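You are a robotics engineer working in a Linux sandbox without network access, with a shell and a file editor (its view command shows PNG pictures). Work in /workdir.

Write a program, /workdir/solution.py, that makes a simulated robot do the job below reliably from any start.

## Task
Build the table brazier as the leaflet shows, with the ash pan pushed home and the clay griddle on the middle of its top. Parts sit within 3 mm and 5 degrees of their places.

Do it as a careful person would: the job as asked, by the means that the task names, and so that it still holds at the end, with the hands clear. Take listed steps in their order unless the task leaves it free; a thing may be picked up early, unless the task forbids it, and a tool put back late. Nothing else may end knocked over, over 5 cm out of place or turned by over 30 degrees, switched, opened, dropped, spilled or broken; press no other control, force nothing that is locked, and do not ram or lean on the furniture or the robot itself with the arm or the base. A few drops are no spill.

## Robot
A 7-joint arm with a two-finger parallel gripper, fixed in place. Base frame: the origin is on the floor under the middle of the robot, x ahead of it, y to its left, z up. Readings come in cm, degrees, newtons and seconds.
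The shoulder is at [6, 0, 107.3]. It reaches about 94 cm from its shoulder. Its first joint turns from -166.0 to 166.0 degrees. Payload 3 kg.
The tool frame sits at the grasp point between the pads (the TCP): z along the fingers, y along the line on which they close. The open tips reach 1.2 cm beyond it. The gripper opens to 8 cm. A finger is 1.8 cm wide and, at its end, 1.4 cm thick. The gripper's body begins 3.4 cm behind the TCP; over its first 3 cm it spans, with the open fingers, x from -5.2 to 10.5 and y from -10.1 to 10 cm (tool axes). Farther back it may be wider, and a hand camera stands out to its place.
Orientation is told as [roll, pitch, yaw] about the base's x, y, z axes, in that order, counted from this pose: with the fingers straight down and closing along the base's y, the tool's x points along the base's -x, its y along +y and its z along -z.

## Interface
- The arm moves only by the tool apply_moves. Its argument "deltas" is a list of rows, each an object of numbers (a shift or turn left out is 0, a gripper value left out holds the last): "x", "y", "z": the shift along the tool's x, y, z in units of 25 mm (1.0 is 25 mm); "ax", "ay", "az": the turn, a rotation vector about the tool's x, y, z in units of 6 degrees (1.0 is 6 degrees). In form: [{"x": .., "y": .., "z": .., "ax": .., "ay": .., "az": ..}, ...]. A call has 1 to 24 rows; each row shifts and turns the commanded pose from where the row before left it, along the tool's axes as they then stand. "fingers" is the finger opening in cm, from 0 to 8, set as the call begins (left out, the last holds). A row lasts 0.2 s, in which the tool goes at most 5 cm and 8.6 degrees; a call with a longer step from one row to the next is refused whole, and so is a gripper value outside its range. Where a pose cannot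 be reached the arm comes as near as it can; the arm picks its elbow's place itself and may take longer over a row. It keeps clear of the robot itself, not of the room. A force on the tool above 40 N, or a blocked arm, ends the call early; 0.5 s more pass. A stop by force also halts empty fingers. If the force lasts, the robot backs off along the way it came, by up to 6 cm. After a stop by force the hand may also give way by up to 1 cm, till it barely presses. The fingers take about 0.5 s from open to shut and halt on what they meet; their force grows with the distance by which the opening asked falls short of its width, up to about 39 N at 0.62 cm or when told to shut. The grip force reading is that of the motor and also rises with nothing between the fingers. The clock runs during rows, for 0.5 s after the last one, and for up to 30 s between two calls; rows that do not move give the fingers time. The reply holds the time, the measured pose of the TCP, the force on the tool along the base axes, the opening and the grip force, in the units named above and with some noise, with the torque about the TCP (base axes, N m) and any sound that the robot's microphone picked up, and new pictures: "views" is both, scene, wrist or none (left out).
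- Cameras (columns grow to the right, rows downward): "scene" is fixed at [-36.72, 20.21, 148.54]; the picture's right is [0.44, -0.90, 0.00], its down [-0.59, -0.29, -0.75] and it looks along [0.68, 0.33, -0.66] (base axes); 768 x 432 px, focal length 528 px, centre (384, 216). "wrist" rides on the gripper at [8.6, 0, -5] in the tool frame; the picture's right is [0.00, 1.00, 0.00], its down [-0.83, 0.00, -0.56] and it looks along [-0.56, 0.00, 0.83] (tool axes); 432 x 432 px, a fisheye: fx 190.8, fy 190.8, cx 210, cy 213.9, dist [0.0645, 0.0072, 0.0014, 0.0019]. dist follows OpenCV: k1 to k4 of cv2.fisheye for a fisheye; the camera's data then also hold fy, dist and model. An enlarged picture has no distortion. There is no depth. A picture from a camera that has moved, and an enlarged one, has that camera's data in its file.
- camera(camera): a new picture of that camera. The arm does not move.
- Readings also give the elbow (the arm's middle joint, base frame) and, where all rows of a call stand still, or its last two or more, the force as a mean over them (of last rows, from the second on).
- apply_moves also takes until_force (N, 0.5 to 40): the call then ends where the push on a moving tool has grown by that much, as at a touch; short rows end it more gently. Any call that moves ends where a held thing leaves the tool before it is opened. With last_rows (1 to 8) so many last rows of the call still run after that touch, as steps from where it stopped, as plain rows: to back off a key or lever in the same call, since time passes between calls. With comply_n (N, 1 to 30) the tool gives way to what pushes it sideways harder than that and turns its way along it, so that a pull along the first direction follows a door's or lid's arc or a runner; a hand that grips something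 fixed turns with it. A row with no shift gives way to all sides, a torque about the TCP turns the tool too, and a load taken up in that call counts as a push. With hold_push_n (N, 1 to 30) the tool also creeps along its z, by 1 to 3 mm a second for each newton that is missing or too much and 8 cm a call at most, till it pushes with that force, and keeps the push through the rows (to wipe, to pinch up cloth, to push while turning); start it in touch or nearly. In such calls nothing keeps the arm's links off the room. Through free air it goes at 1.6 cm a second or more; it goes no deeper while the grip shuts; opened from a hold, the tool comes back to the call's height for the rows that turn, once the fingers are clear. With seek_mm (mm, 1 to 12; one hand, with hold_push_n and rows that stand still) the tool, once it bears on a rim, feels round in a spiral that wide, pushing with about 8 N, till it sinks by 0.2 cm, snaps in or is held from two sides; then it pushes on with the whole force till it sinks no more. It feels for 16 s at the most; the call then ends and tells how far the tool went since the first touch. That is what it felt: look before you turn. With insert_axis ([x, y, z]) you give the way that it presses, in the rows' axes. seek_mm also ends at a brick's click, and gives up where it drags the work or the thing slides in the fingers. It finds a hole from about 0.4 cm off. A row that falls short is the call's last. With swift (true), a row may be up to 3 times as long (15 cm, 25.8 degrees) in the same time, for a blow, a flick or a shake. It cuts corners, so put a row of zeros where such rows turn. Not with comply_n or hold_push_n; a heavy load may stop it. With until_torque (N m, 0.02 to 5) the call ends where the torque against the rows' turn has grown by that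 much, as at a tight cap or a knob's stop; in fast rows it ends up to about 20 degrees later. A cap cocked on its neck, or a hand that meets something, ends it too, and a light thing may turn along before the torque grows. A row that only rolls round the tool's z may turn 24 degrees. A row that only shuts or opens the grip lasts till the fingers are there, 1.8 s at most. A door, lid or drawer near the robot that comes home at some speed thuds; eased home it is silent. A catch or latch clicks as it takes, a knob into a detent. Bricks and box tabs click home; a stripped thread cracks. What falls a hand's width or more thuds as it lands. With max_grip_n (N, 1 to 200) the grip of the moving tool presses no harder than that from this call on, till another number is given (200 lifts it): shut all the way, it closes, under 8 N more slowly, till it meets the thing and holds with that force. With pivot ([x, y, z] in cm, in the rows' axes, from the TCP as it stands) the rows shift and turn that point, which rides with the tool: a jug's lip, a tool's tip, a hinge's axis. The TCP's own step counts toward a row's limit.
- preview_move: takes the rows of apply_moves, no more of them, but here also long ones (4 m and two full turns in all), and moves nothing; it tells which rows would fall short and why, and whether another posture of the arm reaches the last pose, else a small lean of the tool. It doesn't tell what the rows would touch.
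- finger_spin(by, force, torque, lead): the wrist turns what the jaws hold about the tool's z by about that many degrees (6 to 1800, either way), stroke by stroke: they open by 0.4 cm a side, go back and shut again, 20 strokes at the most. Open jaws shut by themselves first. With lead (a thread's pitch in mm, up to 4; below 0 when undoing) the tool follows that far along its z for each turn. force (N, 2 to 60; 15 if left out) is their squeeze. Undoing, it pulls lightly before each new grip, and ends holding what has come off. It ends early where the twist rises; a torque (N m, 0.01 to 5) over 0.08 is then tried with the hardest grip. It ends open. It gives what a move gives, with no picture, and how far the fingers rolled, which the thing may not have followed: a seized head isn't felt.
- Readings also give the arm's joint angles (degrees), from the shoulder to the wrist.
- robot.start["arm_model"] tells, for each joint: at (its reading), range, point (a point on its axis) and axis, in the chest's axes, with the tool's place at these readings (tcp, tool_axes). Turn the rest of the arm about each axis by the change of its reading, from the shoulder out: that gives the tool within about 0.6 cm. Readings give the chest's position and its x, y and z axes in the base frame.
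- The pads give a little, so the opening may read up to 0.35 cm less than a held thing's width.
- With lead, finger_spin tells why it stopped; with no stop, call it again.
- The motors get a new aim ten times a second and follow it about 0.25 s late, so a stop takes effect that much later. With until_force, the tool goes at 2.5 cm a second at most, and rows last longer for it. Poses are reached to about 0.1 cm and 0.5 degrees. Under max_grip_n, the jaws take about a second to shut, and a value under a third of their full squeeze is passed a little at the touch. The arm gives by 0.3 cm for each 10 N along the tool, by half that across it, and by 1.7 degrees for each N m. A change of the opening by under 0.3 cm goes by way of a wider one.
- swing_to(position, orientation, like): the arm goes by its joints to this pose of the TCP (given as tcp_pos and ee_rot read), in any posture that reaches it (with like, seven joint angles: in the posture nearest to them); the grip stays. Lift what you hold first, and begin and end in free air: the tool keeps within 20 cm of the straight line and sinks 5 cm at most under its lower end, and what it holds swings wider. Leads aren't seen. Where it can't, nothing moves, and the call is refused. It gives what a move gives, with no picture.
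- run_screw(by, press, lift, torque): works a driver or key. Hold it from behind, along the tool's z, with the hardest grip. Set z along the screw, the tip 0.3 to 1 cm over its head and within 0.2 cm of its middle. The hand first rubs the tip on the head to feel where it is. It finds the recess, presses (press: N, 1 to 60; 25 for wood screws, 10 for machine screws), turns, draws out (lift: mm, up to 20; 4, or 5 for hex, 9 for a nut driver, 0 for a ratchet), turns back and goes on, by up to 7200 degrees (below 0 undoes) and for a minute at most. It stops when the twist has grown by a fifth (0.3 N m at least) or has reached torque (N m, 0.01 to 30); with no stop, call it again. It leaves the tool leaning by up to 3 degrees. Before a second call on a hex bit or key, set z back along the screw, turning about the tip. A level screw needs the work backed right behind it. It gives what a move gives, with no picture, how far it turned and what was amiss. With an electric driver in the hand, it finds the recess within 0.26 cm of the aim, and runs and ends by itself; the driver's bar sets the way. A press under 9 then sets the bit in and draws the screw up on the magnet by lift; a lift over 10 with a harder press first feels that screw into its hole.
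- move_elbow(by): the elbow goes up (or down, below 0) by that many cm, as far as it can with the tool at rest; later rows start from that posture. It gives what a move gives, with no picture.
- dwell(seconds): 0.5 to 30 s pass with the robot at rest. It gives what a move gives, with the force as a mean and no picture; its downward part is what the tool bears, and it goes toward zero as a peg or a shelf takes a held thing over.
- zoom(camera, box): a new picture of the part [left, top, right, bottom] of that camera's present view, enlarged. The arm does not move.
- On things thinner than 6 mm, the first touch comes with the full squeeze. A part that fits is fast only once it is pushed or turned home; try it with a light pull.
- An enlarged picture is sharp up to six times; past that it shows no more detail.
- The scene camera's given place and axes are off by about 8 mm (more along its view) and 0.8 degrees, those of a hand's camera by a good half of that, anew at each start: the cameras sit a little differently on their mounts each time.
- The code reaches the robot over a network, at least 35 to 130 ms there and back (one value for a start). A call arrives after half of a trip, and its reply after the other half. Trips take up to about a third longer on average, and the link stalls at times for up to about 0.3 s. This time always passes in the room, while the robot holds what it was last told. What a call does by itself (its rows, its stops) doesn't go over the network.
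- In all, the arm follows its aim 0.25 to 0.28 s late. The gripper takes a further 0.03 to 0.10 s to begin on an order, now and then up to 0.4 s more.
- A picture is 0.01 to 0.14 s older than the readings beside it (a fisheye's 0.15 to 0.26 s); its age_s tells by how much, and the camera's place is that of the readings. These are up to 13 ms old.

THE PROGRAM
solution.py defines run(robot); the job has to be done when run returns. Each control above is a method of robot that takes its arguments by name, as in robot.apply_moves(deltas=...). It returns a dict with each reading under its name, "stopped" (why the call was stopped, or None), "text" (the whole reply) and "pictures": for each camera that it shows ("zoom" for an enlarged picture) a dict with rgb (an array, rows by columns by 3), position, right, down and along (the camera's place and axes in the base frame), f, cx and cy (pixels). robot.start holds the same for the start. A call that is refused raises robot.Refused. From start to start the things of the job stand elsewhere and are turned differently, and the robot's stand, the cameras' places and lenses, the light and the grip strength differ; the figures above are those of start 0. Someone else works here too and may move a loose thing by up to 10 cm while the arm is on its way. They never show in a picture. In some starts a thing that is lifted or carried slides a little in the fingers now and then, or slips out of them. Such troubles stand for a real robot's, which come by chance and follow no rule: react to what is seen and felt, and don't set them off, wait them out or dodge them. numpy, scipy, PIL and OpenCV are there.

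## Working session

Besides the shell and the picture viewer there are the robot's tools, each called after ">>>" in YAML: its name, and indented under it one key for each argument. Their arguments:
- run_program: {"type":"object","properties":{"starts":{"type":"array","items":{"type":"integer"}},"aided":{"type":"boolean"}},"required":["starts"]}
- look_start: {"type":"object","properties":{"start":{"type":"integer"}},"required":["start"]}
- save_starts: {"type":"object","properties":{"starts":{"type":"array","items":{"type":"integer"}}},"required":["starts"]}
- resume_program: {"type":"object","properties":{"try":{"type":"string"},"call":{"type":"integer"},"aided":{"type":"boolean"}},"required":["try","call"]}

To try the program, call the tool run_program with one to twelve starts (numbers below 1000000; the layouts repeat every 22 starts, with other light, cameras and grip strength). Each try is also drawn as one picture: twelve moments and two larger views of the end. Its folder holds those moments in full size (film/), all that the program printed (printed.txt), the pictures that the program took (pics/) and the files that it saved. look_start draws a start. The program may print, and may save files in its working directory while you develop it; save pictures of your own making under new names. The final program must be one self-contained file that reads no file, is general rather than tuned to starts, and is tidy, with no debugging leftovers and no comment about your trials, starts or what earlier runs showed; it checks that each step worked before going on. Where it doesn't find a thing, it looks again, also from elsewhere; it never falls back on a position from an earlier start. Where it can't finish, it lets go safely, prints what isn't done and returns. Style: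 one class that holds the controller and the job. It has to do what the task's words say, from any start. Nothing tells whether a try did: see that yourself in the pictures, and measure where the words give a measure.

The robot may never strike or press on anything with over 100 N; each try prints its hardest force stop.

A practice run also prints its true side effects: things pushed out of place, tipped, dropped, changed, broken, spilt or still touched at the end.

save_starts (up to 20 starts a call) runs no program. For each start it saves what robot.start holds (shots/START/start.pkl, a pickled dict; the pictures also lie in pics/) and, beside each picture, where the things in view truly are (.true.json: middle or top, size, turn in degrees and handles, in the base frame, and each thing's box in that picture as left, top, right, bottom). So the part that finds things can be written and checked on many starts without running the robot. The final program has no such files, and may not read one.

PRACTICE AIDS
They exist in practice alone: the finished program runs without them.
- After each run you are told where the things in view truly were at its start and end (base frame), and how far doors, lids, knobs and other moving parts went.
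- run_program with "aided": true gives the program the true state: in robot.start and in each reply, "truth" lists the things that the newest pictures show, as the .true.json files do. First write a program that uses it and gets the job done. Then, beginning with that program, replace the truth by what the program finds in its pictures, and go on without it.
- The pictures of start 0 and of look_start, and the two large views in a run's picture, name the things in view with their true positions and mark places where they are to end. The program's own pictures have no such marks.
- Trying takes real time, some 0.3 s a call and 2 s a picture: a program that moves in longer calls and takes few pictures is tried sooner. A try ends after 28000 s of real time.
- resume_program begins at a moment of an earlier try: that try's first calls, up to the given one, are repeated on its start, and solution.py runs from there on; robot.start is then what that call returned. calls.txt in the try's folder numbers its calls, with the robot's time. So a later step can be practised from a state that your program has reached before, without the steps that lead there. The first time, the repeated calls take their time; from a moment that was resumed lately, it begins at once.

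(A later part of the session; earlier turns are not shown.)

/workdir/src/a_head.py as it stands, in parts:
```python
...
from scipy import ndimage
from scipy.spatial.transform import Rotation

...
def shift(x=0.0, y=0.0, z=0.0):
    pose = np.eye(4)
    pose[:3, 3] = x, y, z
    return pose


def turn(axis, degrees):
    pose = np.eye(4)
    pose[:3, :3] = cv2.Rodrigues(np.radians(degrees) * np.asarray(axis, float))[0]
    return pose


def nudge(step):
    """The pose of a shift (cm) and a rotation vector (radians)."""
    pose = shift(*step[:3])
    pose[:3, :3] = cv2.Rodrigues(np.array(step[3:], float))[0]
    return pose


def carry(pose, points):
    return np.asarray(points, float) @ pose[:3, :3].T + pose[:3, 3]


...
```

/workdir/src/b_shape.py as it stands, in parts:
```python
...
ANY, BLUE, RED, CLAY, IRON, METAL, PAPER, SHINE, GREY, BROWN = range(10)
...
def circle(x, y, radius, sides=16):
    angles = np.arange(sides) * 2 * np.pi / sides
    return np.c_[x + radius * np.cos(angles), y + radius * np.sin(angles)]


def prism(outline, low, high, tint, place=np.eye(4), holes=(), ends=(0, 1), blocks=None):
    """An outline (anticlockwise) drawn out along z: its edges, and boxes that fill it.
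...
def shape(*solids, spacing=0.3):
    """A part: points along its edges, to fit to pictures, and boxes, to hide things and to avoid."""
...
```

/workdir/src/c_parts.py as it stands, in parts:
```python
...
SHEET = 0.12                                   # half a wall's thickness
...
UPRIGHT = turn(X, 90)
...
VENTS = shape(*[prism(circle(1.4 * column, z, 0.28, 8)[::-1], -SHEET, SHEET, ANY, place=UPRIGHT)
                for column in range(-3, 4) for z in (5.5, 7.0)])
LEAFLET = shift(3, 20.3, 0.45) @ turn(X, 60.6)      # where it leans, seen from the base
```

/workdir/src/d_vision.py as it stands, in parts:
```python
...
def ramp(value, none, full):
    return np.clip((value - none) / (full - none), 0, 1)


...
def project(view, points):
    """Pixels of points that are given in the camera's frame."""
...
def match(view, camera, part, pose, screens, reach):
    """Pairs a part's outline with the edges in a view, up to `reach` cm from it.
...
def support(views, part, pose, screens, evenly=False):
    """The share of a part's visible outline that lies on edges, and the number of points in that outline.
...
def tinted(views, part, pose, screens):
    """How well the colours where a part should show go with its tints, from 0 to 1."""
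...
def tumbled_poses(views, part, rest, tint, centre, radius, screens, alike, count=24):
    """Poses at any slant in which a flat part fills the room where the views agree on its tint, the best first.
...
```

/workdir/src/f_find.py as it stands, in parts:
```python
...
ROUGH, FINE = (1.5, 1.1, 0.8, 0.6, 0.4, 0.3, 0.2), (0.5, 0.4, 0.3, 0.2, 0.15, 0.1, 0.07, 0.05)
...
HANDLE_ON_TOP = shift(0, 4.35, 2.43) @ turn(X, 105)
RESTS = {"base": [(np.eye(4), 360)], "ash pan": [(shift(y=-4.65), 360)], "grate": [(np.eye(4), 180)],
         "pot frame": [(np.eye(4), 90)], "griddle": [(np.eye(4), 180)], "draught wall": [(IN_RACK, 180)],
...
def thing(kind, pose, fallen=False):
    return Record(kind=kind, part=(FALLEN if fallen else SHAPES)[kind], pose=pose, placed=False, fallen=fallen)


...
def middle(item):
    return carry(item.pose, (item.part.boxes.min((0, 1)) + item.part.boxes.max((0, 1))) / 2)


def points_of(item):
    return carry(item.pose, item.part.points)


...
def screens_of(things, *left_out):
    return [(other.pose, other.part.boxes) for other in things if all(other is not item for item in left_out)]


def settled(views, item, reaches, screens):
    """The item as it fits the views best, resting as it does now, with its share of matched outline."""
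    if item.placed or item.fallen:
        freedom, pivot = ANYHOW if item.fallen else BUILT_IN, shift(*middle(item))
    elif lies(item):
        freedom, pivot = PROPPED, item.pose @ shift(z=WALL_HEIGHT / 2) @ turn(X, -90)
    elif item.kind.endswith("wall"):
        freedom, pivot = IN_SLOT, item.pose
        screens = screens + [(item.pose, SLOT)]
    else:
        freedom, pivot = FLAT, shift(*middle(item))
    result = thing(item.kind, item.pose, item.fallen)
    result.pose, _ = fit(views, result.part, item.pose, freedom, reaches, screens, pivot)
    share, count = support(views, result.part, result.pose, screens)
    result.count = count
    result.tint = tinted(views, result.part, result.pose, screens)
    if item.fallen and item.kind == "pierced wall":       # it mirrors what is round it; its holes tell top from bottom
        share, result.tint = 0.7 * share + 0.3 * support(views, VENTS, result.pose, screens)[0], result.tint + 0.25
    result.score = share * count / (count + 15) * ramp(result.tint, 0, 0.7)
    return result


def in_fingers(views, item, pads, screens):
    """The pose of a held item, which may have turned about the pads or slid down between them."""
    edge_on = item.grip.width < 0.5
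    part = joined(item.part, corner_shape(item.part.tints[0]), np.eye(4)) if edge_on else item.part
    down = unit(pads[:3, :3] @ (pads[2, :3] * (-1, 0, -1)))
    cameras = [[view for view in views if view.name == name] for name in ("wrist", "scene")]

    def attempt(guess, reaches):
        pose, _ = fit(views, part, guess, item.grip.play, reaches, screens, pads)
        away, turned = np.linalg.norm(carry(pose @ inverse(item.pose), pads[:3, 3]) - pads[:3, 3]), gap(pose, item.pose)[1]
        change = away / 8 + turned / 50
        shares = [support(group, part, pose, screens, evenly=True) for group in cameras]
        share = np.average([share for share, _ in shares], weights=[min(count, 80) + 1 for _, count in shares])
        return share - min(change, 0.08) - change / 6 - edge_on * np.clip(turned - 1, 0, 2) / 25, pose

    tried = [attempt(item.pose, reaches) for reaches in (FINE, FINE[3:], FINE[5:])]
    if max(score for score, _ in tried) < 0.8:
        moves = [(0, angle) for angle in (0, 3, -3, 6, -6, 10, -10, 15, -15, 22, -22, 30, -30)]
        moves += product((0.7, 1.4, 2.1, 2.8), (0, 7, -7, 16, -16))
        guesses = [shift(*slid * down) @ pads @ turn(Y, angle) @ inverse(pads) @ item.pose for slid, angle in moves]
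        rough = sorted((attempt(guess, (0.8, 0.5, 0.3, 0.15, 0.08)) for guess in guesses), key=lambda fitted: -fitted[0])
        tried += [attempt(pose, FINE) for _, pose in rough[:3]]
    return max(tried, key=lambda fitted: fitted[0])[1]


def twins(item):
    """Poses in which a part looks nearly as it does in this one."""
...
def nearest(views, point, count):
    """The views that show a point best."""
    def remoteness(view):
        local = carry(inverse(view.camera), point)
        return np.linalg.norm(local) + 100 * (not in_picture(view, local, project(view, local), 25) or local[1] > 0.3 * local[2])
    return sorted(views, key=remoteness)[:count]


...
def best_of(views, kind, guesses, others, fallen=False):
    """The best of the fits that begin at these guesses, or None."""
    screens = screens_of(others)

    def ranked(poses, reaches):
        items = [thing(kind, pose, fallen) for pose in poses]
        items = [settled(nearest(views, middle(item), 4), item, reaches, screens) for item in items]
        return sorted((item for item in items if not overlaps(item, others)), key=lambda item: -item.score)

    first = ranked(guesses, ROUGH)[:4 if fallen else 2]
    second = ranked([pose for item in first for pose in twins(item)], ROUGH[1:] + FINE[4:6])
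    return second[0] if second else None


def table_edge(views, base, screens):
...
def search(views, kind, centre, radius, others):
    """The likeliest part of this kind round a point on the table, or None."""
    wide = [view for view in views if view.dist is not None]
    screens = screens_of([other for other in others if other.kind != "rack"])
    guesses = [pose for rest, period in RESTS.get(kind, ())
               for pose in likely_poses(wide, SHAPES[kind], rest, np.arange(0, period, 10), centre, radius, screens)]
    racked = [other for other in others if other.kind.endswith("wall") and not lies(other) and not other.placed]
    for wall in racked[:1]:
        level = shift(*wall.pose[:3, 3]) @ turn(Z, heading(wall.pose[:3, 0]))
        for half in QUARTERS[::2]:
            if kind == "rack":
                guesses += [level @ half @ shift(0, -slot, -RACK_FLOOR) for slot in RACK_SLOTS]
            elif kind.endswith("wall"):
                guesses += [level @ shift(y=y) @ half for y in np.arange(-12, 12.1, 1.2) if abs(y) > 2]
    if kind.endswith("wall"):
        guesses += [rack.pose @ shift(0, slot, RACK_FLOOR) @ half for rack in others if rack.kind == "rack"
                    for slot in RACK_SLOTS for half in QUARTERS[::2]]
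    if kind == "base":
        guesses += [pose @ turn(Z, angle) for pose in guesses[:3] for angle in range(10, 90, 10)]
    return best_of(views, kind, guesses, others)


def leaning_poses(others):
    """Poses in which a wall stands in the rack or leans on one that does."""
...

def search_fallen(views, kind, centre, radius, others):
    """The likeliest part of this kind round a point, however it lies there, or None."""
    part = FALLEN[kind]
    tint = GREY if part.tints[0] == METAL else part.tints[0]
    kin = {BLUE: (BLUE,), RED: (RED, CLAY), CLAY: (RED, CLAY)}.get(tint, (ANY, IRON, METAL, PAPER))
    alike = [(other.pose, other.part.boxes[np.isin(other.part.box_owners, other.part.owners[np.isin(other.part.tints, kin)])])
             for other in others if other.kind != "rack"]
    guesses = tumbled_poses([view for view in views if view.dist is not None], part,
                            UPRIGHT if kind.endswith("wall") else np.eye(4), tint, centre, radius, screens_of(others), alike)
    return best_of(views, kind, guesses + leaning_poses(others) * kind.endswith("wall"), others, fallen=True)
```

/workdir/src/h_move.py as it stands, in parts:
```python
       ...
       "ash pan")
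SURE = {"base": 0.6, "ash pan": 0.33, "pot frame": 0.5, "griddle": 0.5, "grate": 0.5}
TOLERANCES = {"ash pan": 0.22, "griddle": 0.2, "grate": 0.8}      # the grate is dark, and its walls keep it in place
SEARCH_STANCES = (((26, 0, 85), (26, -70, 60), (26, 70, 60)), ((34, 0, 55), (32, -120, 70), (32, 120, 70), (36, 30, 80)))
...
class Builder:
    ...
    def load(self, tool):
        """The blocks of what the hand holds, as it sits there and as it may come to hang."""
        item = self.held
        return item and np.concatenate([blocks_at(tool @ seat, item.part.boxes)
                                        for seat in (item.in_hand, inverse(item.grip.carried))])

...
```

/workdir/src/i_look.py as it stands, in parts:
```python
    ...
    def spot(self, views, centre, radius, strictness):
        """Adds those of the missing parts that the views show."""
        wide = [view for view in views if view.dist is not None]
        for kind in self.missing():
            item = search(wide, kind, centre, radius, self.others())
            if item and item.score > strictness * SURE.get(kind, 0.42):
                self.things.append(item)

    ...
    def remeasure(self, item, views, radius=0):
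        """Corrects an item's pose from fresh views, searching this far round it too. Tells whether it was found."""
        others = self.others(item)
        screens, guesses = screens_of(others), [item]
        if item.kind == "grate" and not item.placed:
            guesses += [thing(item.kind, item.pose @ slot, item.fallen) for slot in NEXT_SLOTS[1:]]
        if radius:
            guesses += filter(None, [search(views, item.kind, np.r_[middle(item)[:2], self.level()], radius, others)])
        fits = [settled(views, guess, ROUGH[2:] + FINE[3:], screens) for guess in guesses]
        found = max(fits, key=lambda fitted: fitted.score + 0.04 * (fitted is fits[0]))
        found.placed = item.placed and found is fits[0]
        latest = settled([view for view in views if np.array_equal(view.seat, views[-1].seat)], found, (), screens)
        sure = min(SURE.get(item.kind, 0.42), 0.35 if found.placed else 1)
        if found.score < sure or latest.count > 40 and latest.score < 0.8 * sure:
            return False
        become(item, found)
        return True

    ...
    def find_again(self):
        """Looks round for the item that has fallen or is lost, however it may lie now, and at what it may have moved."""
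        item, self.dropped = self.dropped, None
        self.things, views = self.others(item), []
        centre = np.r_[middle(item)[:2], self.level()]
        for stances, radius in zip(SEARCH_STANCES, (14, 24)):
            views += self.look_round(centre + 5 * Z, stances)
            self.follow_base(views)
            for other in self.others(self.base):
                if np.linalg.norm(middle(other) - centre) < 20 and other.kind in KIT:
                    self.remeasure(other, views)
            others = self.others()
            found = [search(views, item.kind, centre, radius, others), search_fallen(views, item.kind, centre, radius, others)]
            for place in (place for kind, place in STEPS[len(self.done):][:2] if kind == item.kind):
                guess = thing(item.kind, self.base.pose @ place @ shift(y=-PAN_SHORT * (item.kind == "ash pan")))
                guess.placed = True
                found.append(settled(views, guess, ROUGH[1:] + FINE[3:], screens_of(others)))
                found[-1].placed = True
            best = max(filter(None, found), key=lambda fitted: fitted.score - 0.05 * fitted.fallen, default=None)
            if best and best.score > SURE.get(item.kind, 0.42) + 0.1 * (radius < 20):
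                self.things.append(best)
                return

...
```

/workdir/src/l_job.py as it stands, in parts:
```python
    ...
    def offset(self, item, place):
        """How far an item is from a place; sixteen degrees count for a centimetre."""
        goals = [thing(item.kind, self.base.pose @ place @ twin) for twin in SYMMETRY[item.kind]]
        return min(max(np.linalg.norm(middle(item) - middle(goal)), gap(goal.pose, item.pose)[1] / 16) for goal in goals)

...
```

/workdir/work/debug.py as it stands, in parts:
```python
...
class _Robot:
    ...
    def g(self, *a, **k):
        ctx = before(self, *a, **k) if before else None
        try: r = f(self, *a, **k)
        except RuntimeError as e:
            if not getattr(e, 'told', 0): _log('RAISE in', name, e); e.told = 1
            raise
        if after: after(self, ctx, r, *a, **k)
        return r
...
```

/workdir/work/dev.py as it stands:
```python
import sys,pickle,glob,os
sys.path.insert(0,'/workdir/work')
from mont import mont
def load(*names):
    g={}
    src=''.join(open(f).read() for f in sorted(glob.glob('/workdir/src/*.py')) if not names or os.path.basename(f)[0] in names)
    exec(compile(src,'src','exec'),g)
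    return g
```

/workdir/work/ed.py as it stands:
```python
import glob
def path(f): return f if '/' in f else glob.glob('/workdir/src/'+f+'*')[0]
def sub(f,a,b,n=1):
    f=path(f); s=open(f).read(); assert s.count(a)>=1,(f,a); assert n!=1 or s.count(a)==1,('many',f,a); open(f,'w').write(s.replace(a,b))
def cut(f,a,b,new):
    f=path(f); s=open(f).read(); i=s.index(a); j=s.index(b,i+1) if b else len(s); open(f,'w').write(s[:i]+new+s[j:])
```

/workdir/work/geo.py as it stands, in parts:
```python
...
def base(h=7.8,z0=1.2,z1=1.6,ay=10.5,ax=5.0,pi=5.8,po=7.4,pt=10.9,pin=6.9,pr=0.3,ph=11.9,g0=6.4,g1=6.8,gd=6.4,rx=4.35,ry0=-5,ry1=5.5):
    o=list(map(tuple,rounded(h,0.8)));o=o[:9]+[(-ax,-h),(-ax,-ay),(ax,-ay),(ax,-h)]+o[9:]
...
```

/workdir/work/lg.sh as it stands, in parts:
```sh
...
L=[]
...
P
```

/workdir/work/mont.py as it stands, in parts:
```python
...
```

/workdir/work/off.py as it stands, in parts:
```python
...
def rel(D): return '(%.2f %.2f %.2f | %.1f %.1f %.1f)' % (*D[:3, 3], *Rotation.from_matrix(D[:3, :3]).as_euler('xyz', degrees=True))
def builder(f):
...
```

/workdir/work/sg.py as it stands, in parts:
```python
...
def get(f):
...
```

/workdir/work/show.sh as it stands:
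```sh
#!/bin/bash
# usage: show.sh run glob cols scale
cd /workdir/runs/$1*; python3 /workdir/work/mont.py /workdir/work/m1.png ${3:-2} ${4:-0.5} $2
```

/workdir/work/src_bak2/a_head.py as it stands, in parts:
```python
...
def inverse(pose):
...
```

>>> resume_program:
  try: "033_start12"
  call: 33

```text
start 12: the program ran to its end; ended at 686 s after 215 calls; force stops 0; side effects: none; picture: runs/036_start12/film.png
truly, at the start (base frame, cm): pierced wall middle [42.0, 34.8, 79.3], turned 4.0 degrees; handle wall middle [41.7, 54.6, 75.5], turned -169.0 degrees; handle wall middle [41.5, 42.6, 79.3], turned 4.0 degrees; draught wall middle [42.2, 31.5, 79.3], turned 4.0 degrees; ash pan middle [58.9, 38.5, 75.7], turned -25.0 degrees; fire grate middle [58.0, 60.3, 75.5], turned 84.0 degrees; pot frame middle [0.0, 56.8, 75.0], turned -5.0 degrees; clay griddle middle [2.5, 34.5, 75.5], turned 110.0 degrees; brazier base middle [23.5, 44.1, 79.9], turned 0.0 degrees; wall rack middle [41.8, 37.6, 75.1], turned 4.0 degrees; brazier leaflet middle [25.4, 76.0, 87.3], turned -1.0 degrees
truly, at the end (base frame, cm): pierced wall middle [46.7, 37.2, 77.3], turned 179.0 degrees; handle wall middle [41.7, 54.6, 75.5], turned -169.0 degrees; handle wall middle [41.5, 42.5, 79.3], turned 4.0 degrees; draught wall middle [42.3, 31.4, 79.3], turned 4.0 degrees; ash pan middle [59.3, 38.3, 75.7], turned -22.0 degrees; fire grate middle [58.0, 60.3, 75.5], turned 84.0 degrees; pot frame middle [0.0, 56.8, 75.0], turned -5.0 degrees; clay griddle middle [2.5, 34.5, 75.5], turned 110.0 degrees; wall rack middle [41.8, 37.6, 75.1], turned 4.0 degrees; brazier base middle [23.5, 44.1, 79.9], turned 0.0 degrees; brazier leaflet middle [25.4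, 76.0, 87.3], turned -1.0 degrees
the pierced wall slipped out of the fingers
the pierced wall is no longer where it was
the pierced wall is not where it was
the pierced wall is no longer where it was
the fingers did not come to bear on the pierced wall
the fingers did not come to bear on the pierced wall
the pierced wall is no longer where it was
the hand cannot get at the pierced wall
the fingers did not come to bear on the pierced wall
the fingers did not come to bear on the pierced wall
the fingers did not come to bear on the pierced wall
the hand cannot get at the pierced wall
the hand cannot get at the pierced wall
Not done: pierced wall, handle wall, handle wall, draught wall, ash pan, grate, pot frame, griddle
calls 248 t 685.5 real 490 cpu 253
```

```bash
cd /workdir/work; ./lg.sh 036 'INSTALL' 60 150 | grep -v BASE; ls ../runs/036*/*.jpg | head -12 | xargs -n1 basename | tr '\n' ' '
```

```text
INSTALL pierced wall call 34 cpu 0
AGAIN call 34
 #35 t85.0 7 (21.20 -4.27 23.27 | 0.0 19.8 47.0) F [1.0, -0.1, -0.4] w 7.99 0.0 
 #37 t88.8 11 (14.89 -5.73 23.28 | -0.0 -5.0 -23.0) F [0.4, -0.6, 0.2] w 7.99 0.2 
 #39 t94.2 19 (20.19 -11.00 23.27 | -0.1 -4.9 117.0) F [-0.6, -0.1, -0.6] w 7.99 0.1 
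REMEASURE draught wall False (18.64 -14.05 0.82 | -0.2 0.0 3.9) change (0.00 0.00 0.00 | 0.0 0.0 0.0) err [-0.1 0.2 0. ] tilt 0/3 d001_re_draught_wall
REMEASURE handle wall True (18.93 4.83 2.32 | 105.2 0.5 -169.7) change (0.02 -0.12 0.12 | -0.2 -0.4 -0.6) err [-0.1 0.1 -0.2] tilt 105/105 d002_re_han
REMEASURE handle wall True (18.04 -3.05 0.82 | 1.5 0.0 3.7) change (0.04 -0.04 0.00 | 0.3 -0.0 0.2) err [ 0. -0.1 0. ] tilt 1/2 d003_re_handle_wall
REMEASURE rack True (18.32 -8.04 0.02 | 0.0 0.0 3.3) change (0.04 -0.06 -0.00 | 0.0 -0.0 -0.2) err [-0. -0.1 0. ] tilt 0/0 d004_re_rack
REMEASURE ash pan True (32.13 -10.81 0.02 | -0.0 0.0 -25.5) change (-0.00 -0.03 -0.00 | -0.0 -0.0 -0.2) err [-1.3 0.4 0. ] tilt 0/0 d005_re_ash_pan
FOUND pierced wall 0.80 (18.26 -7.47 2.12 | 48.6 -0.4 3.4) fallen True placed False err [-0.1 -0. -0. ] tilt 49/48 d006_again
ROUND call 40
 #41 t109.3 7 (19.21 -8.48 17.86 | 0.3 9.8 73.8) F [0.6, -0.5, -0.3] w 7.99 0.0 
 #44 t112.4 7 (15.47 -13.80 17.52 | 0.0 -19.7 44.1) F [0.3, -0.6, -0.6] w 7.99 0.1 
REMEASURE pierced wall True (18.27 -7.41 2.05 | 47.7 -0.2 3.6) change (0.01 -0.01 -0.09 | -0.9 0.3 -0.0) err [-0.1 0.1 -0. ] tilt 48/48 d007_re_pierce
SLIDE pierced wall (27.13 -9.93 5.75 | 0.0 0.0 93.8) [-5. -0.3 0. ] shove
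 #47 t122.4 8 {fingers: 0.0} (27.17 -9.90 11.77 | -0.2 0.0 94.0) F [-0.1, -0.1, 0.5] w 0.02 30.9 
REMEASURE pierced wall True (18.30 -7.28 1.98 | 48.5 -0.1 3.4) change (0.04 0.03 -0.14 | 0.8 -0.0 -0.2) err [-0. 0.2 -0.1] tilt 49/48 d008_re_pierced_
 #50 t126.7 8 {uf: 5} (27.19 -9.94 5.69 | 0.4 -0.7 93.5) F [0.1, -0.3, 0.6] w 0.02 30.4 
 #51 t127.9 3 {uf: 6} (26.60 -9.95 5.66 | 0.4 -0.8 93.5) F [0.0, 0.5, -0.8] w 0.02 30.1
 #52 t131.1 13 {uf: 6} (21.69 -10.20 5.74 | 0.3 -0.8 93.5) F [0.2, 0.0, -0.1] w 0.02 30.2 
 #53 t131.9 1 (22.41 -10.13 5.72 | 0.4 -0.8 93.5) F [0.5, 0.5, 0.2] w 0.02 30.0
 #54 t134.2 5 {uf: 10} (22.53 -10.23 9.68 | 0.4 -0.8 93.4) F [-0.4, 0.6, 0.4] w 0.02 30.5
ROUND call 54
 #55 t139.3 20 (15.41 -12.48 17.98 | -0.0 9.9 -42.0) F [0.0, -0.9, 0.5] w 0.02 30.2 
 #58 t142.4 7 (9.35 -10.05 17.34 | -0.0 -20.0 -11.5) F [0.0, -0.3, 0.1] w 0.02 30.0 
REMEASURE pierced wall True (13.83 -7.70 2.18 | 47.9 0.5 3.3) change (0.43 0.03 0.27 | -0.6 0.3 -0.5) err [-4.5 -0.2 0.1] tilt 48/48 d009_re_pierced_w
TAKE pierced wall (-5.87 -0.00 7.93 | -0.0 65.0 180.0) open 2.6 scoop 0 short 3.9
 #61 t153.7 23 {fingers: 2.6} (6.39 -14.68 11.62 | -68.6 37.2 125.7) F [0.3, 0.4, -0.2] w 2.61 0.0 
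REMEASURE pierced wall True (13.84 -7.70 2.13 | 48.2 0.2 3.6) change (0.01 -0.05 -0.03 | 0.3 0.1 0.4) err [-4.5 -0.3 0. ] tilt 48/48 d010_re_pierced_w
 #64 t156.9 3 {uf: 6} (6.24 -14.87 8.29 | -69.1 37.1 126.0) F [-0.2, 0.7, -0.4] w 2.61 0.0
 #65 t158.9 7 {uf: 5} (8.55 -13.91 7.36 | -69.1 37.1 125.9) F [0.1, -0.6, -0.2] w 2.61 0.0 
 #66 t160.6 4 {fingers: 0.0} (8.54 -13.91 7.37 | -69.1 37.1 126.0) F [-0.17, 0.12, 0.42] w 0.24 39.5
 #67 t162.6 7 {uf: 15} @(13.87 -7.82 5.13 | 48.3 0.2 3.6) F [0.5, -0.2, -1.6] w 0.24 38.9 
SIGHT pierced wall base (0.00 0.00 0.00 | 0.0 0.0 -0.0) item (13.92 -7.77 5.19 | 48.4 -0.1 3.3) from grip (-0.02 -0.04 -0.12 | -0.0 0.4 0.2) [0.94/207
 #69 t166.3 16 (6.20 -2.85 21.98 | -60.2 55.8 128.5) F [-2.6, 2.1, -1.4] w 0.01 30.8 STOP 11: the held thing left the tool 
RAISE in travel the pierced wall slipped out of the fingers
 #70 t168.5 5 {uf: 10, fingers: 1.51} (6.38 -3.20 26.12 | -60.4 55.7 128.1) F [-0.2, 0.3, -0.2] w 1.52 0.1
AGAIN call 70
 #71 t172.7 17 (14.60 2.27 23.08 | -0.1 20.0 56.0) F [0.2, -0.5, -0.1] w 1.52 0.1 
 #73 t176.4 11 (8.49 -0.06 23.40 | -0.2 -4.8 -13.7) F [-0.1, 0.2, -0.5] w 1.52 0.1 
 #75 t181.8 19 (14.47 -4.35 23.30 | -0.3 -5.0 126.2) F [-0.1, 1.3, -0.1] w 1.52 0.1 
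REMEASURE draught wall True (18.72 -14.12 0.84 | -0.0 0.0 3.6) change (0.03 -0.11 -0.00 | 0.2 0.0 -0.4) err [-0. 0. 0.] tilt 0/3 d012_re_draught_wall
REMEASURE handle wall True (19.00 4.79 2.43 | 105.4 -0.1 -169.5) change (-0.05 0.06 -0.10 | 0.2 0.3 0.6) err [-0. -0. -0.1] tilt 105/105 d013_re_handl
REMEASURE handle wall True (18.00 -3.12 0.84 | 1.8 0.0 3.2) change (-0.07 -0.10 -0.00 | 0.3 0.0 -0.6) err [-0. -0.2 0. ] tilt 2/2 d014_re_handle_wall
REMEASURE rack True (18.29 -7.93 0.04 | 0.0 0.0 4.0) change (-0.05 0.08 -0.00 | 0.0 -0.0 0.6) err [-0.1 -0.1 0. ] tilt 0/0 d015_re_rack
 #77 t195.9 10 (6.67 -9.58 29.47 | 0.3 -9.9 56.5) F [-0.8, -0.1, 1.2] w 1.52 0.1 
 #79 t200.9 17 (15.11 -1.23 29.34 | 0.3 4.9 176.2) F [0.3, 0.6, 0.2] w 1.52 0.1 
 #81 t205.1 13 (12.36 -0.32 33.39 | -0.2 14.9 86.7) F [0.4, -0.5, 0.6] w 1.52 0.0 
REMEASURE draught wall True (18.74 -14.11 0.86 | 0.1 0.0 3.7) change (0.03 0.02 -0.00 | 0.2 -0.0 0.1) err [-0. 0.1 0. ] tilt 0/3 d016_re_draught_wall
REMEASURE handle wall True (19.00 4.82 2.43 | 105.3 -0.2 -169.4) change (-0.03 -0.01 0.03 | -0.0 0.1 0.1) err [-0. 0. -0.1] tilt 105/105 d017_re_handl
REMEASURE handle wall True (18.02 -3.06 0.86 | 2.2 0.0 3.3) change (0.04 0.06 -0.00 | 0.4 -0.0 0.2) err [-0. -0.2 0. ] tilt 2/2 d018_re_handle_wall
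REMEASURE rack True (18.29 -7.94 0.06 | 0.0 0.0 4.0) change (0.02 -0.01 -0.00 | 0.0 -0.0 -0.0) err [-0. -0.1 0. ] tilt 0/0 d019_re_rack
FOUND pierced wall 0.51 (18.55 -10.95 1.50 | -20.6 1.0 -175.9) fallen True placed False err [ 0.1 -1.8 0.6] tilt 21/48 d020_again
ROUND call 82
 #83 t229.7 18 (17.92 -11.86 18.78 | -0.2 -4.9 -47.7) F [-0.2, 0.1, -0.7] w 1.52 0.0 
 #86 t233.3 9 (14.46 -13.49 18.10 | 0.0 -20.0 12.5) F [-0.4, 0.4, 0.7] w 1.52 0.1 
d001_re_draught_wall.jpg d002_re_handle_wall.jpg d003_re_handle_wall.jpg d004_re_rack.jpg d005_re_ash_pan.jpg d006_again.jpg d007_re_pierced_wall.jpg d008_re_pierced_wall.jpg d009_re_pierced_wall.jpg d010_re_pierced_wall.jpg d011_sight_pierced_wall.jpg d012_re_draught_wall.jpg 
```

```bash
cd /workdir/work; ./show.sh 036 'd020*.jpg' 1 0.5; grep -n "" ../runs/036*/calls.txt | sed -n '66,71p' | cut -c1-200; ./lg.sh 036 'ROUND call 82' 70 150 | grep -v 'BASE' | grep -v '^ #' | cut -c1-110 | head -30
```

```text
66:66 160.6 s apply_moves
67:67 162.6 s apply_moves
68:68 163.4 s apply_moves
69:69 166.3 s apply_moves
70:70 168.5 s apply_moves
71:71 172.7 s apply_moves
ROUND call 82
REMEASURE pierced wall True (18.48 -10.92 1.53 | -20.3 -0.4 -177.1) change (0.06 -0.05 0.01 | 0.3 -0.9 -1.6) e
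TAKE pierced wall (-0.00 0.00 8.30 | 0.0 -0.0 0.0) open 2.6 scoop 0 short 0.0
REMEASURE pierced wall False (18.48 -10.92 1.53 | -20.3 -0.4 -177.1) change (0.00 0.00 0.00 | 0.0 0.0 -0.0) er
RAISE in take the pierced wall is no longer where it was
ROUND call 92
REMEASURE pierced wall False (18.48 -10.92 1.53 | -20.3 -0.4 -177.1) change (0.00 0.00 0.00 | 0.0 0.0 -0.0) er
REMEASURE pierced wall False (18.48 -10.92 1.53 | -20.3 -0.4 -177.1) change (0.00 0.00 0.00 | 0.0 0.0 -0.0) er
REMEASURE pierced wall False (18.48 -10.92 1.53 | -20.3 -0.4 -177.1) change (0.00 0.00 0.00 | 0.0 0.0 -0.0) er
RAISE in locate the pierced wall is not where it was
AGAIN call 106
REMEASURE draught wall True (18.66 -14.09 0.86 | 0.3 0.0 2.6) change (-0.03 0.04 0.00 | 0.2 0.0 -0.9) err [-0.
REMEASURE handle wall True (17.99 -3.03 0.86 | 2.4 0.0 3.4) change (0.01 0.06 -0.00 | 0.3 -0.0 0.2) err [-0. -
REMEASURE rack True (18.28 -8.01 0.06 | 0.0 0.0 3.6) change (0.02 -0.05 -0.00 | 0.0 -0.0 -0.3) err [-0. -0.1 0
REMEASURE ash pan True (32.57 -11.10 0.06 | -0.0 0.0 -22.2) change (0.54 -0.07 -0.00 | -0.0 0.0 3.3) err [-1.1
REMEASURE draught wall True (18.73 -14.05 0.86 | 0.4 0.0 3.2) change (0.07 0.02 0.00 | 0.1 -0.0 0.5) err [0. 0
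REMEASURE handle wall True (18.00 -2.98 0.86 | 2.8 0.0 3.3) change (0.02 0.03 -0.00 | 0.4 0.0 -0.2) err [ 0. -
REMEASURE rack True (18.31 -8.00 0.06 | -0.0 0.0 3.6) change (0.04 -0.02 -0.00 | 0.0 -0.0 -0.0) err [ 0. -0.1 
REMEASURE ash pan True (32.83 -11.16 0.06 | -0.0 0.0 -21.7) change (0.28 0.01 -0.00 | -0.0 -0.0 0.4) err [-0.8
FOUND pierced wall 0.53 (23.01 -4.57 6.51 | 109.8 -17.1 -8.3) fallen True placed False err [ 4.4 1.9 -0.1] til
ROUND call 118
REMEASURE pierced wall False (23.01 -4.57 6.51 | 109.8 -17.1 -8.3) change (0.00 0.00 0.00 | 0.0 0.0 0.0) err [
REMEASURE pierced wall True (23.15 -4.71 6.49 | 110.9 -13.5 -8.1) change (0.15 -0.03 0.14 | 1.2 -1.1 -3.5) err
SLIDE pierced wall (23.86 -10.85 6.56 | 0.0 5.0 90.0) [-8. 0. -0.] 
REMEASURE pierced wall False (23.15 -4.71 6.49 | 110.9 -13.5 -8.1) change (0.00 -0.00 0.00 | -0.0 0.0 0.0) err
RAISE in slide the pierced wall is no longer where it was
ROUND call 131
REMEASURE pierced wall False (23.15 -4.71 6.49 | 110.9 -13.5 -8.1) change (0.00 -0.00 0.00 | -0.0 0.0 0.0) err
REMEASURE pierced wall True (23.17 -4.71 6.42 | 111.0 -12.7 -8.0) change (0.00 -0.06 0.02 | 0.1 -0.2 -0.7) err
SLIDE pierced wall (21.47 -10.60 5.83 | 0.0 0.0 90.0) [-8. 0. -0.] 
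```

View /workdir/work/m1.png

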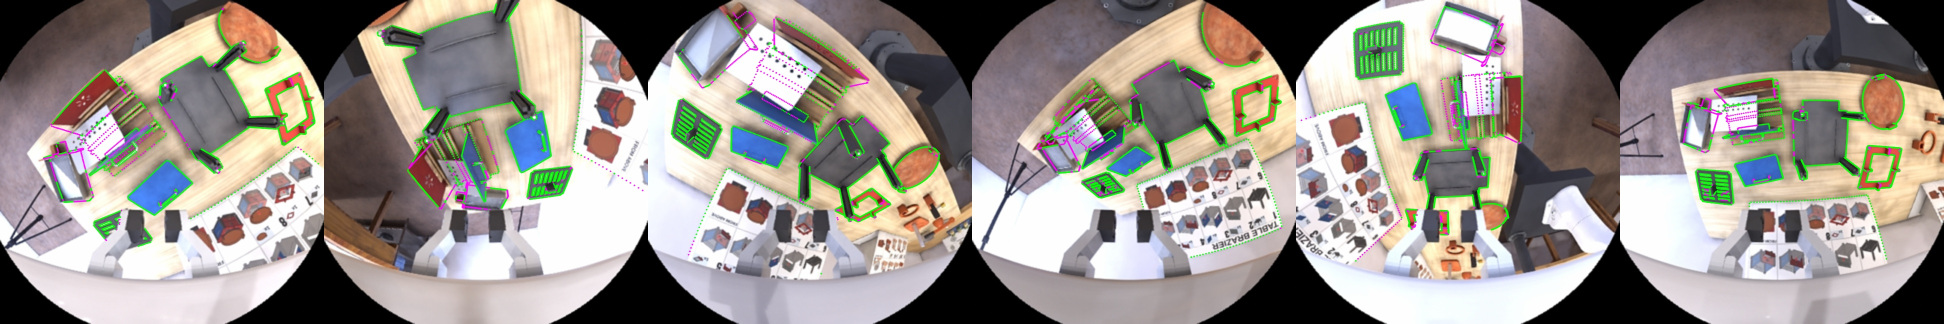

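```bash
cd /workdir/runs; python3 - <<'E'
import glob,re
for d in sorted(glob.glob('0[12][0-9]*')+glob.glob('03*')):
    try: L=open(d+'/log.txt').read().split('\n')
    except: continue
    takes=[];last=None
    for i,l in enumerate(L):
        if l.startswith('TAKE'): last=l; takes.append(l); i0=i
        if 'left the tool' in l and l.startswith('   #') and last and not any('DROP' in x for x in L[i-3:i+1]):
            print(d,len(takes),last[5:62],'| calls',sum(x.startswith('   #') for x in L[i0:i]),re.search(r'\(.*?\|',l)[0],re.search(r'row \d+',l)[0],re.search(r'apply\d+',l)[0], [re.search(r'w \S+ (\S+)',x)[1] for x in L[i0:i] if x.startswith('   #')][-1:])
E
for d in 029* 03[1-5]*; do echo -n "$(grep -c ^TAKE $d/log.txt) "; done
```

```text
012_start13 1 pierced wall (-0.00 0.00 8.50 | 0.0 -0.0 0.0) | calls 6 (20.16 -11.27 12.25 | row 7 apply7 ['36.4']
015_start13 1 pierced wall (-0.00 0.00 8.50 | 0.0 -0.0 0.0) | calls 7 (-2.35 -7.93 38.48 | row 22 apply24 ['36.0']
029_start1 4 draught wall (-0.00 0.00 8.50 | 0.0 -0.0 0.0) | calls 6 (11.81 -14.32 20.59 | row 7 apply14 ['26.6']
029_start2 4 draught wall (-0.00 0.00 8.50 | 0.0 -0.0 0.0) | calls 10 (0.16 -6.71 19.10 | row 11 apply14 ['35.7']
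029_start3 3 handle wall (0.00 1.69 6.64 | -180.0 82.0 -90.0) | calls 7 (19.23 4.67 15.51 | row 5 apply24 ['30.3']
029_start5 6 grate (0.03 0.00 2.72 | 0.0 5.0 0.0) | calls 7 (35.12 12.05 17.82 | row 8 apply24 ['38.9']
029_start5 10 griddle (7.68 -0.00 2.60 | 0.0 -0.0 90.0) | calls 7 (-27.55 -9.29 18.55 | row 7 apply24 ['39.1']
029_start7 3 handle wall (0.00 1.72 6.19 | 180.0 58.0 -90.0) | calls 22 (-10.31 6.90 17.17 | row 21 apply24 ['29.3']
030_start1 1 draught wall (0.00 -0.00 6.65 | 0.0 -0.0 180.0) | calls 7 (11.20 -14.24 19.03 | row 7 apply14 ['26.6']
033_start15 3 handle wall (-0.00 1.70 6.80 | -90.0 90.0 0.0) | calls 7 (26.63 4.66 13.67 | row 4 apply24 ['18.6']
034_start102 3 handle wall (0.00 1.72 6.19 | 180.0 58.0 -90.0) | calls 8 (-7.27 3.32 14.65 | row 15 apply24 ['40.4']
034_start108 3 handle wall (0.00 1.72 6.19 | 180.0 58.0 -90.0) | calls 53 (5.69 11.85 26.69 | row 24 apply24 ['22.0']
035_start113 9 griddle (-7.68 0.00 2.60 | 0.0 -0.0 -90.0) open 2.65 scoo | calls 8 (-27.60 -9.22 16.92 | row 7 apply16 ['37.0']
036_start12 1 pierced wall (-5.87 -0.00 7.93 | -0.0 65.0 180.0) open 2. | calls 7 (6.20 -2.85 21.98 | row 11 apply16 ['39.4']
8 4 4 9 11 3 0 0 0 0 0 0 0 0 0 0 0 0 1 4 1 1 1 2 3 1 1 1 2 4 16 16 6 5 6 16 1 16 3 5 9 16 9 10 1 8 
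```

```bash
cd /workdir/work; cat > e16.py <<'E'
from off import *
def sc(views,it,things,m):
    scr=[(p,b+np.array([[-m],[m]])) for p,b in screens_of(things,it)]; vs=nearest(views,middle(it),4)
    return '%.2f/%d v%.2f/%d'%(*support(vs,it.part,it.pose,scr),*support(vs,VENTS,it.pose,scr))
def show(n,views,it,things):
    vs=nearest(views,middle(it),4); print(n,'%.2f'%settled(vs,it,(),screens_of(things,it)).score,'t%.2f'%tinted(vs,it.part,it.pose,screens_of(things,it)),*[sc(views,it,things,m) for m in (0,0.4)],sep=' | ')
for f in ['035_start114/d011','035_start114/d019','036_start12/d020']+[g[8:-10] for g in sorted(glob.glob('../runs/036*/d*again.pkl'))[2:3]]:
    b,views=builder('../runs/'+f+'*.pkl'); show(f,views,b.things[-1],b.things)
for d in ['032_start1']+['033_start%d'%n for n in (10,11,12,3,4,5)]:
    b,views=builder('../runs/'+d+'/d*_drop.pkl'); show(d,views[:3],thing('pierced wall',pickle.load(open('../runs/'+d+'/found.pkl','rb')),True),b.things)
E
python3 e16.py
```

```text
035_start114/d011 | 0.49 | t0.39 | 0.63/489 v0.38/445 | 0.53/356 v0.37/419
035_start114/d019 | 0.54 | t0.37 | 0.66/340 v0.55/224 | 0.58/238 v0.55/224
036_start12/d020 | 0.52 | t0.63 | 0.57/508 v0.45/448 | 0.37/177 v0.45/413
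036_start12/d034 | 0.53 | t0.98 | 0.61/513 v0.40/404 | 0.58/432 v0.40/376
032_start1 | 0.81 | t1.00 | 0.85/338 v0.86/334 | 0.97/147 v0.88/278
033_start10 | 0.94 | t1.00 | 0.98/317 v0.97/336 | 1.00/110 v0.98/101
033_start11 | 0.81 | t0.67 | 0.85/320 v0.85/248 | 0.84/216 v0.90/112
033_start12 | 0.80 | t1.00 | 0.85/327 v0.81/288 | 0.98/135 v0.83/235
033_start3 | 0.74 | t1.00 | 0.79/359 v0.74/224 | 0.81/226 v0.75/196
033_start4 | 0.91 | t1.00 | 0.96/426 v0.90/336 | 0.96/412 v0.90/336
033_start5 | 0.72 | t0.87 | 0.86/324 v0.52/317 | 0.85/251 v0.52/317
```

```bash
cd /workdir/work; cat > e17.py <<'E'
# crops round the last thing (or a kind) in a pkl
from off import *
def crops(b,views,it,n=4,size=400):
    out=[]
    for v in nearest(views,middle(it),n):
        pts=carry(inverse(v.camera),points_of(it)); px=project(v,pts); c=(px.min(0)+px.max(0))/2; h=int(min(max(np.ptp(px,axis=0).max()*0.75,40),v.rgb.shape[0]/2)); c=np.clip(c,h,np.array(v.rgb.shape[1::-1])-h).astype(int); k=size/2/h
        im=cv2.resize(v.rgb[c[1]-h:c[1]+h,c[0]-h:c[0]+h,::-1].astype(np.uint8),(size,size),interpolation=cv2.INTER_CUBIC)
        m=match(v,v.camera,it.part,it.pose,screens_of(b.things,it),0.1)
        if m is not None:
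            for q,g in zip(m.pixels,(m.clear>0.12)&(np.abs(m.offsets)<np.maximum(1.1,0.06*m.scale))): cv2.circle(im,tuple(np.round(((q-c+h+.5)*k-.5)*8).astype(int)),9,(0,255,0) if g else (255,0,255),-1,cv2.LINE_AA,3)
        out.append(im)
    return np.hstack(out+[np.zeros_like(out[0])]*(n-len(out)))
if __name__=='__main__':
    rows=[]
    for f in sys.argv[1:]:
        b,views=builder('../runs/'+f+'*.pkl'); it=next((t for t in b.things[::-1] if t.fallen),b.things[-1]); rows.append(crops(b,views,it,4,360))
    cv2.imwrite('m1.png',np.vstack(rows))
E
python3 e17.py 036_start12/d034
```

```text
(no output)
```

View /workdir/work/m1.png

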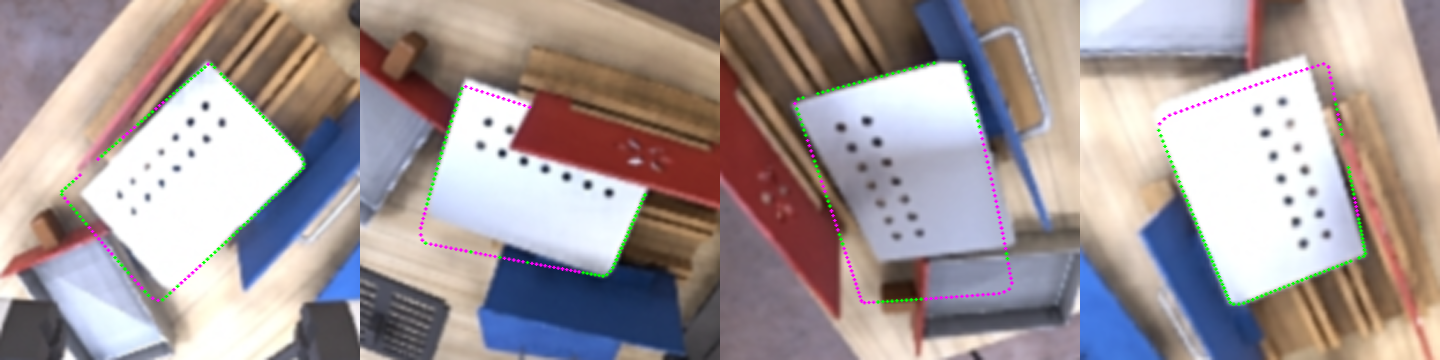

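```bash
cd /workdir/work; python3 - <<'E'
from ed import *
sub('f','''def in_fingers(''','''def rocked(views, item, screens):
    """The fit of a fallen item, tipped this way and that about its edges till it gets no better."""
    size = np.ptp(item.part.boxes, axis=(0, 1))
    sides = np.eye(3)[np.argsort(size)[1:]]
    while item.fallen and item.score < 0.75:
        centre = carry(inverse(item.pose), middle(item))
        edges = [(shift(*centre + end * size * across), along) for along, across in (sides, sides[::-1]) for end in (0.5, -0.5)]
        guesses = [item.pose @ edge @ turn(along, angle) @ inverse(edge) for edge, along in edges for angle in (10, -10, 22, -22)]
        best = max((settled(views, thing(item.kind, guess, True), ROUGH[2:] + FINE[4:6], screens) for guess in guesses),
                   key=lambda fitted: fitted.score)
        if best.score < item.score + 0.02:
            break
        item = best
    return item


def in_fingers(''')
sub('f','''    first = ranked(guesses, ROUGH)[:4 if fallen else 2]
    second = ranked([pose for item in first for pose in twins(item)], ROUGH[1:] + FINE[4:6])
''','''    first = ranked(guesses, ROUGH)[:4 if fallen else 2]
    if first and first[0].score < 0.7:
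        first += [rocked(nearest(views, middle(item), 4), item, screens) for item in first if fallen]
    second = ranked([pose for item in first for pose in twins(item)], ROUGH[1:] + FINE[4:6])
''')
sub('f','''    return result


def rocked''','''    return result


def convincing(item):
    """The score above which a fit is believed."""
    return 0.58 if item.fallen and item.kind == "pierced wall" else SURE.get(item.kind, 0.42)


def rocked''')
sub('h','''SURE = {"base": 0.6, "ash pan": 0.33, "pot frame": 0.5, "griddle": 0.5, "grate": 0.5}
''','')
sub('f','''RESTS = {''','''SURE = {"base": 0.6, "ash pan": 0.33, "pot frame": 0.5, "griddle": 0.5, "grate": 0.5}
RESTS = {''')
sub('i','strictness * SURE.get(kind, 0.42)','strictness * convincing(item)')
sub('i','''        found = max(fits, key=lambda fitted: fitted.score + 0.04 * (fitted is fits[0]))
''','''        fits[0] = rocked(views, fits[0], screens)
        found = max(fits, key=lambda fitted: fitted.score + 0.04 * (fitted is fits[0]))
''')
sub('i','''min(SURE.get(item.kind, 0.42), 0.35 if found.placed else 1)''','''min(convincing(found), 0.35 if found.placed else 1)''')
sub('i','''best.score > SURE.get(item.kind, 0.42) + 0.1 * (radius < 20)''','''best.score > convincing(best) + 0.1 * (radius < 20)''')
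E
cat > e18.py <<'E'
# fallen search on 'again' pkls: file kind radius nviews [x y]
from off import *
from e17 import crops
b,views=builder('../runs/'+sys.argv[1]+'*.pkl'); kind=sys.argv[2]; old=[t for t in b.things if t.kind==kind and t.fallen]; b.things=[t for t in b.things if not any(t is o for o in old)]
c=carry(b.base.pose,(float(sys.argv[5]),float(sys.argv[6]),0)); t=time.time()
it=search_fallen(views[:int(sys.argv[4])],kind,c,float(sys.argv[3]),b.things); print('%.2f'%it.score,rel(inverse(b.base.pose)@it.pose),carry(inverse(b.base.pose),middle(it)).round(1),'%.0fs'%(time.time()-t))
cv2.imwrite('m1.png',crops(b,views,it,4,360))
E
python3 e18.py 036_start12/d034 'pierced wall' 14 3 18 -9;  python3 e18.py 036_start12/d020 'pierced wall' 14 3 12 0; python3 e18.py 036_start12/d020 'pierced wall' 24 6 12 0
```

```text
0.50 (16.77 -7.09 -4.17 | 42.9 13.1 4.1) [ 17.7 -10.1  -1. ] 16s
0.46 (18.60 -14.13 9.94 | -159.4 -1.2 4.1) [ 18.6 -12.5   5.7] 14s
0.50 (18.44 -10.63 1.63 | 22.8 0.1 3.5) [ 18.6 -12.4   5.8] 19s
```

```bash
cd /workdir/work; python3 - <<'E'
from ed import *
cut('c','''VENTS = ''','''LEAFLET =''','''HOLES = np.array([(1.4 * column, 0, z) for z in (5.5, 7.0) for column in range(-3, 4)])
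VENTS = shape(*[prism(circle(x, z, 0.28, 8)[::-1], -SHEET, SHEET, ANY, place=UPRIGHT) for x, _, z in HOLES])
''')
sub('a','''from scipy.spatial.transform''','''from scipy.spatial import KDTree
from scipy.spatial.transform''')
sub('f','''def search_fallen(''','''def vented_poses(view, count=2):
    """Poses of the pierced wall that go with the likeliest double rows of spots in a view."""
    soft = cv2.GaussianBlur(view.rgb.mean(-1), (0, 0), 0.9)
    across, down, mixed = (cv2.Sobel(soft, -1, *order) for order in ((2, 0), (0, 2), (1, 1)))
    roundness = across * down - mixed ** 2 - 0.1 * (across + down) ** 2
    spots = np.argwhere((roundness == cv2.dilate(roundness, np.ones((5, 5)))) & (roundness > 8))[:, ::-1]
    spots = spots[np.linalg.norm(spots - (view.cx, view.cy), axis=1) < 1.05 * view.f]
    lens = np.array([(view.f, 0, view.cx), (0, view.f, view.cy), (0, 0, 1)])
    rays = cv2.fisheye.undistortPoints(spots[None].astype(float), lens, np.array(view.dist))[0]
    tree = KDTree(rays)
    near = tree.query(rays, 7)[1]
    origin, along, up = np.array([(rays[n[0]], rays[a] - rays[n[0]], rays[b] - rays[n[0]])
                                  for n in near for a in n[1:] for b in n[1:] if a != b]).transpose(1, 0, 2)[:, :, None]
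    columns, rows = np.tile(np.arange(-3, 4), 2)[:, None], np.repeat((0, 1), 7)[:, None]
    misses, partners = tree.query(origin + columns * along + rows * up)
    hits = ramp(misses / np.minimum(*np.linalg.norm([along, up], axis=3)), 0.5, 0.1)
    poses = []
    for n in np.argsort(-hits.sum(1))[:4 * count:4]:
        if hits[n].sum() > 7:
            _, turns, shifts, _ = cv2.solvePnPGeneric(HOLES[hits[n] > 0], rays[partners[n, hits[n] > 0]], np.eye(3), None,
                                                      flags=cv2.SOLVEPNP_IPPE)
            poses += [view.camera @ nudge(np.r_[offset[:, 0], angles[:, 0]]) for angles, offset in zip(turns, shifts)]
    return [pose @ flip for pose in poses if np.isfinite(pose).all() for flip in (np.eye(4), shift(z=12.5) @ turn(X, 180))]


def search_fallen(''')
cut('f','''    guesses = tumbled_poses(''',None,'''    wide = [view for view in views if view.dist is not None]
    guesses = tumbled_poses(wide, part, UPRIGHT if kind.endswith("wall") else np.eye(4), tint, centre, radius,
                            screens_of(others), alike)
    if kind.endswith("wall"):
        guesses += leaning_poses(others)
    if kind == "pierced wall":
        guesses += [pose for view in wide for pose in vented_poses(view) if -3 < pose[2, 3] - centre[2] < 25]
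    return best_of(views, kind, guesses, others, fallen=True)
''')
E
cat > e19.py <<'E'
from off import *
for f,true in [('036_start12/d020',None),('036_start12/d034',None),('035_start114/d011',None)]+[(d+'/d*_drop',d) for d in ['032_start1']+['033_start%d'%n for n in (10,11,12,3,4,5)]]:
    b,views=builder('../runs/'+f+'*.pkl'); B=inverse(b.base.pose)
    c=middle(thing('pierced wall',pickle.load(open('../runs/'+true+'/found.pkl','rb')))) if true else np.array([46.7,37.2,77.3] if '036' in f else [20.4,47,76.3])
    out=[];t=time.time()
    for v in views:
        P=vented_poses(v); out.append('%d:%.1f'%(len(P),min([np.linalg.norm(middle(thing('pierced wall',p))-c) for p in P]+[99])))
    print(f,*out,'%.1fs'%(time.time()-t))
E
python3 e19.py; python3 e18.py 036_start12/d020 'pierced wall' 14 3 12 0
```

```text
036_start12/d020 8:12.4 8:26.0 8:5.7 8:29.1 8:19.7 8:17.2 2.8s
036_start12/d034 8:8.9 8:17.1 8:13.2 8:17.8 8:17.0 8:15.0 2.7s
035_start114/d011 8:10.7 8:13.9 8:6.1 8:24.6 8:22.3 8:0.5 2.5s
032_start1/d*_drop 8:0.1 8:18.0 8:12.0 8:13.8 1.3s
033_start10/d*_drop 8:0.4 8:18.3 8:0.4 8:14.7 1.0s
033_start11/d*_drop 8:5.0 8:15.7 8:0.2 8:2.6 1.5s
033_start12/d*_drop 8:5.4 8:14.5 8:8.0 8:3.6 1.9s
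033_start3/d*_drop 8:5.1 8:17.4 8:10.4 8:4.0 1.3s
033_start4/d*_drop 8:8.0 8:22.7 8:24.1 8:12.9 1.3s
033_start5/d*_drop 8:10.6 8:16.2 8:15.5 8:5.7 0.9s
0.46 (18.60 -14.13 9.94 | -159.4 -1.2 4.1) [ 18.6 -12.5   5.7] 17s
```

```bash
cd /workdir/work; cat > e20.py <<'E'
from off import *
ims=[]
for f,k in [('036_start12/d020',0),('036_start12/d034',0),('033_start4/d*_drop',0),('033_start3/d*_drop',1)]:
    b,views=builder('../runs/'+f+'*.pkl'); view=views[k]
    soft = cv2.GaussianBlur(view.rgb.mean(-1), (0, 0), 0.9)
    a, d, m = (cv2.Sobel(soft, -1, *order) for order in ((2, 0), (0, 2), (1, 1)))
    r = a*d - m**2 - 0.1*(a+d)**2
    s = np.argwhere((r == cv2.dilate(r, np.ones((5, 5)))) & (r > 8))[:, ::-1]; print(len(s),np.percentile(r[s[:,1],s[:,0]],[10,50,90]).round())
    im=cv2.resize(view.rgb[20:320,40:380,::-1].astype(np.uint8),None,fx=2,fy=2,interpolation=cv2.INTER_CUBIC)
    for p in s: cv2.circle(im,tuple(((p-(40,20))*2+1).tolist()),2 if r[p[1],p[0]]<100 else 4,(0,255,0) if r[p[1],p[0]]>100 else (255,0,255),1)
    ims.append(im)
cv2.imwrite('m1.png',np.vstack([np.hstack(ims[:2]),np.hstack(ims[2:])]))
E
python3 e20.py
```

```text
2419 [  11.   47. 1358.]
2300 [  10.   38. 1040.]
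1627 [ 10.  38. 688.]
1316 [ 10.  34. 610.]
```

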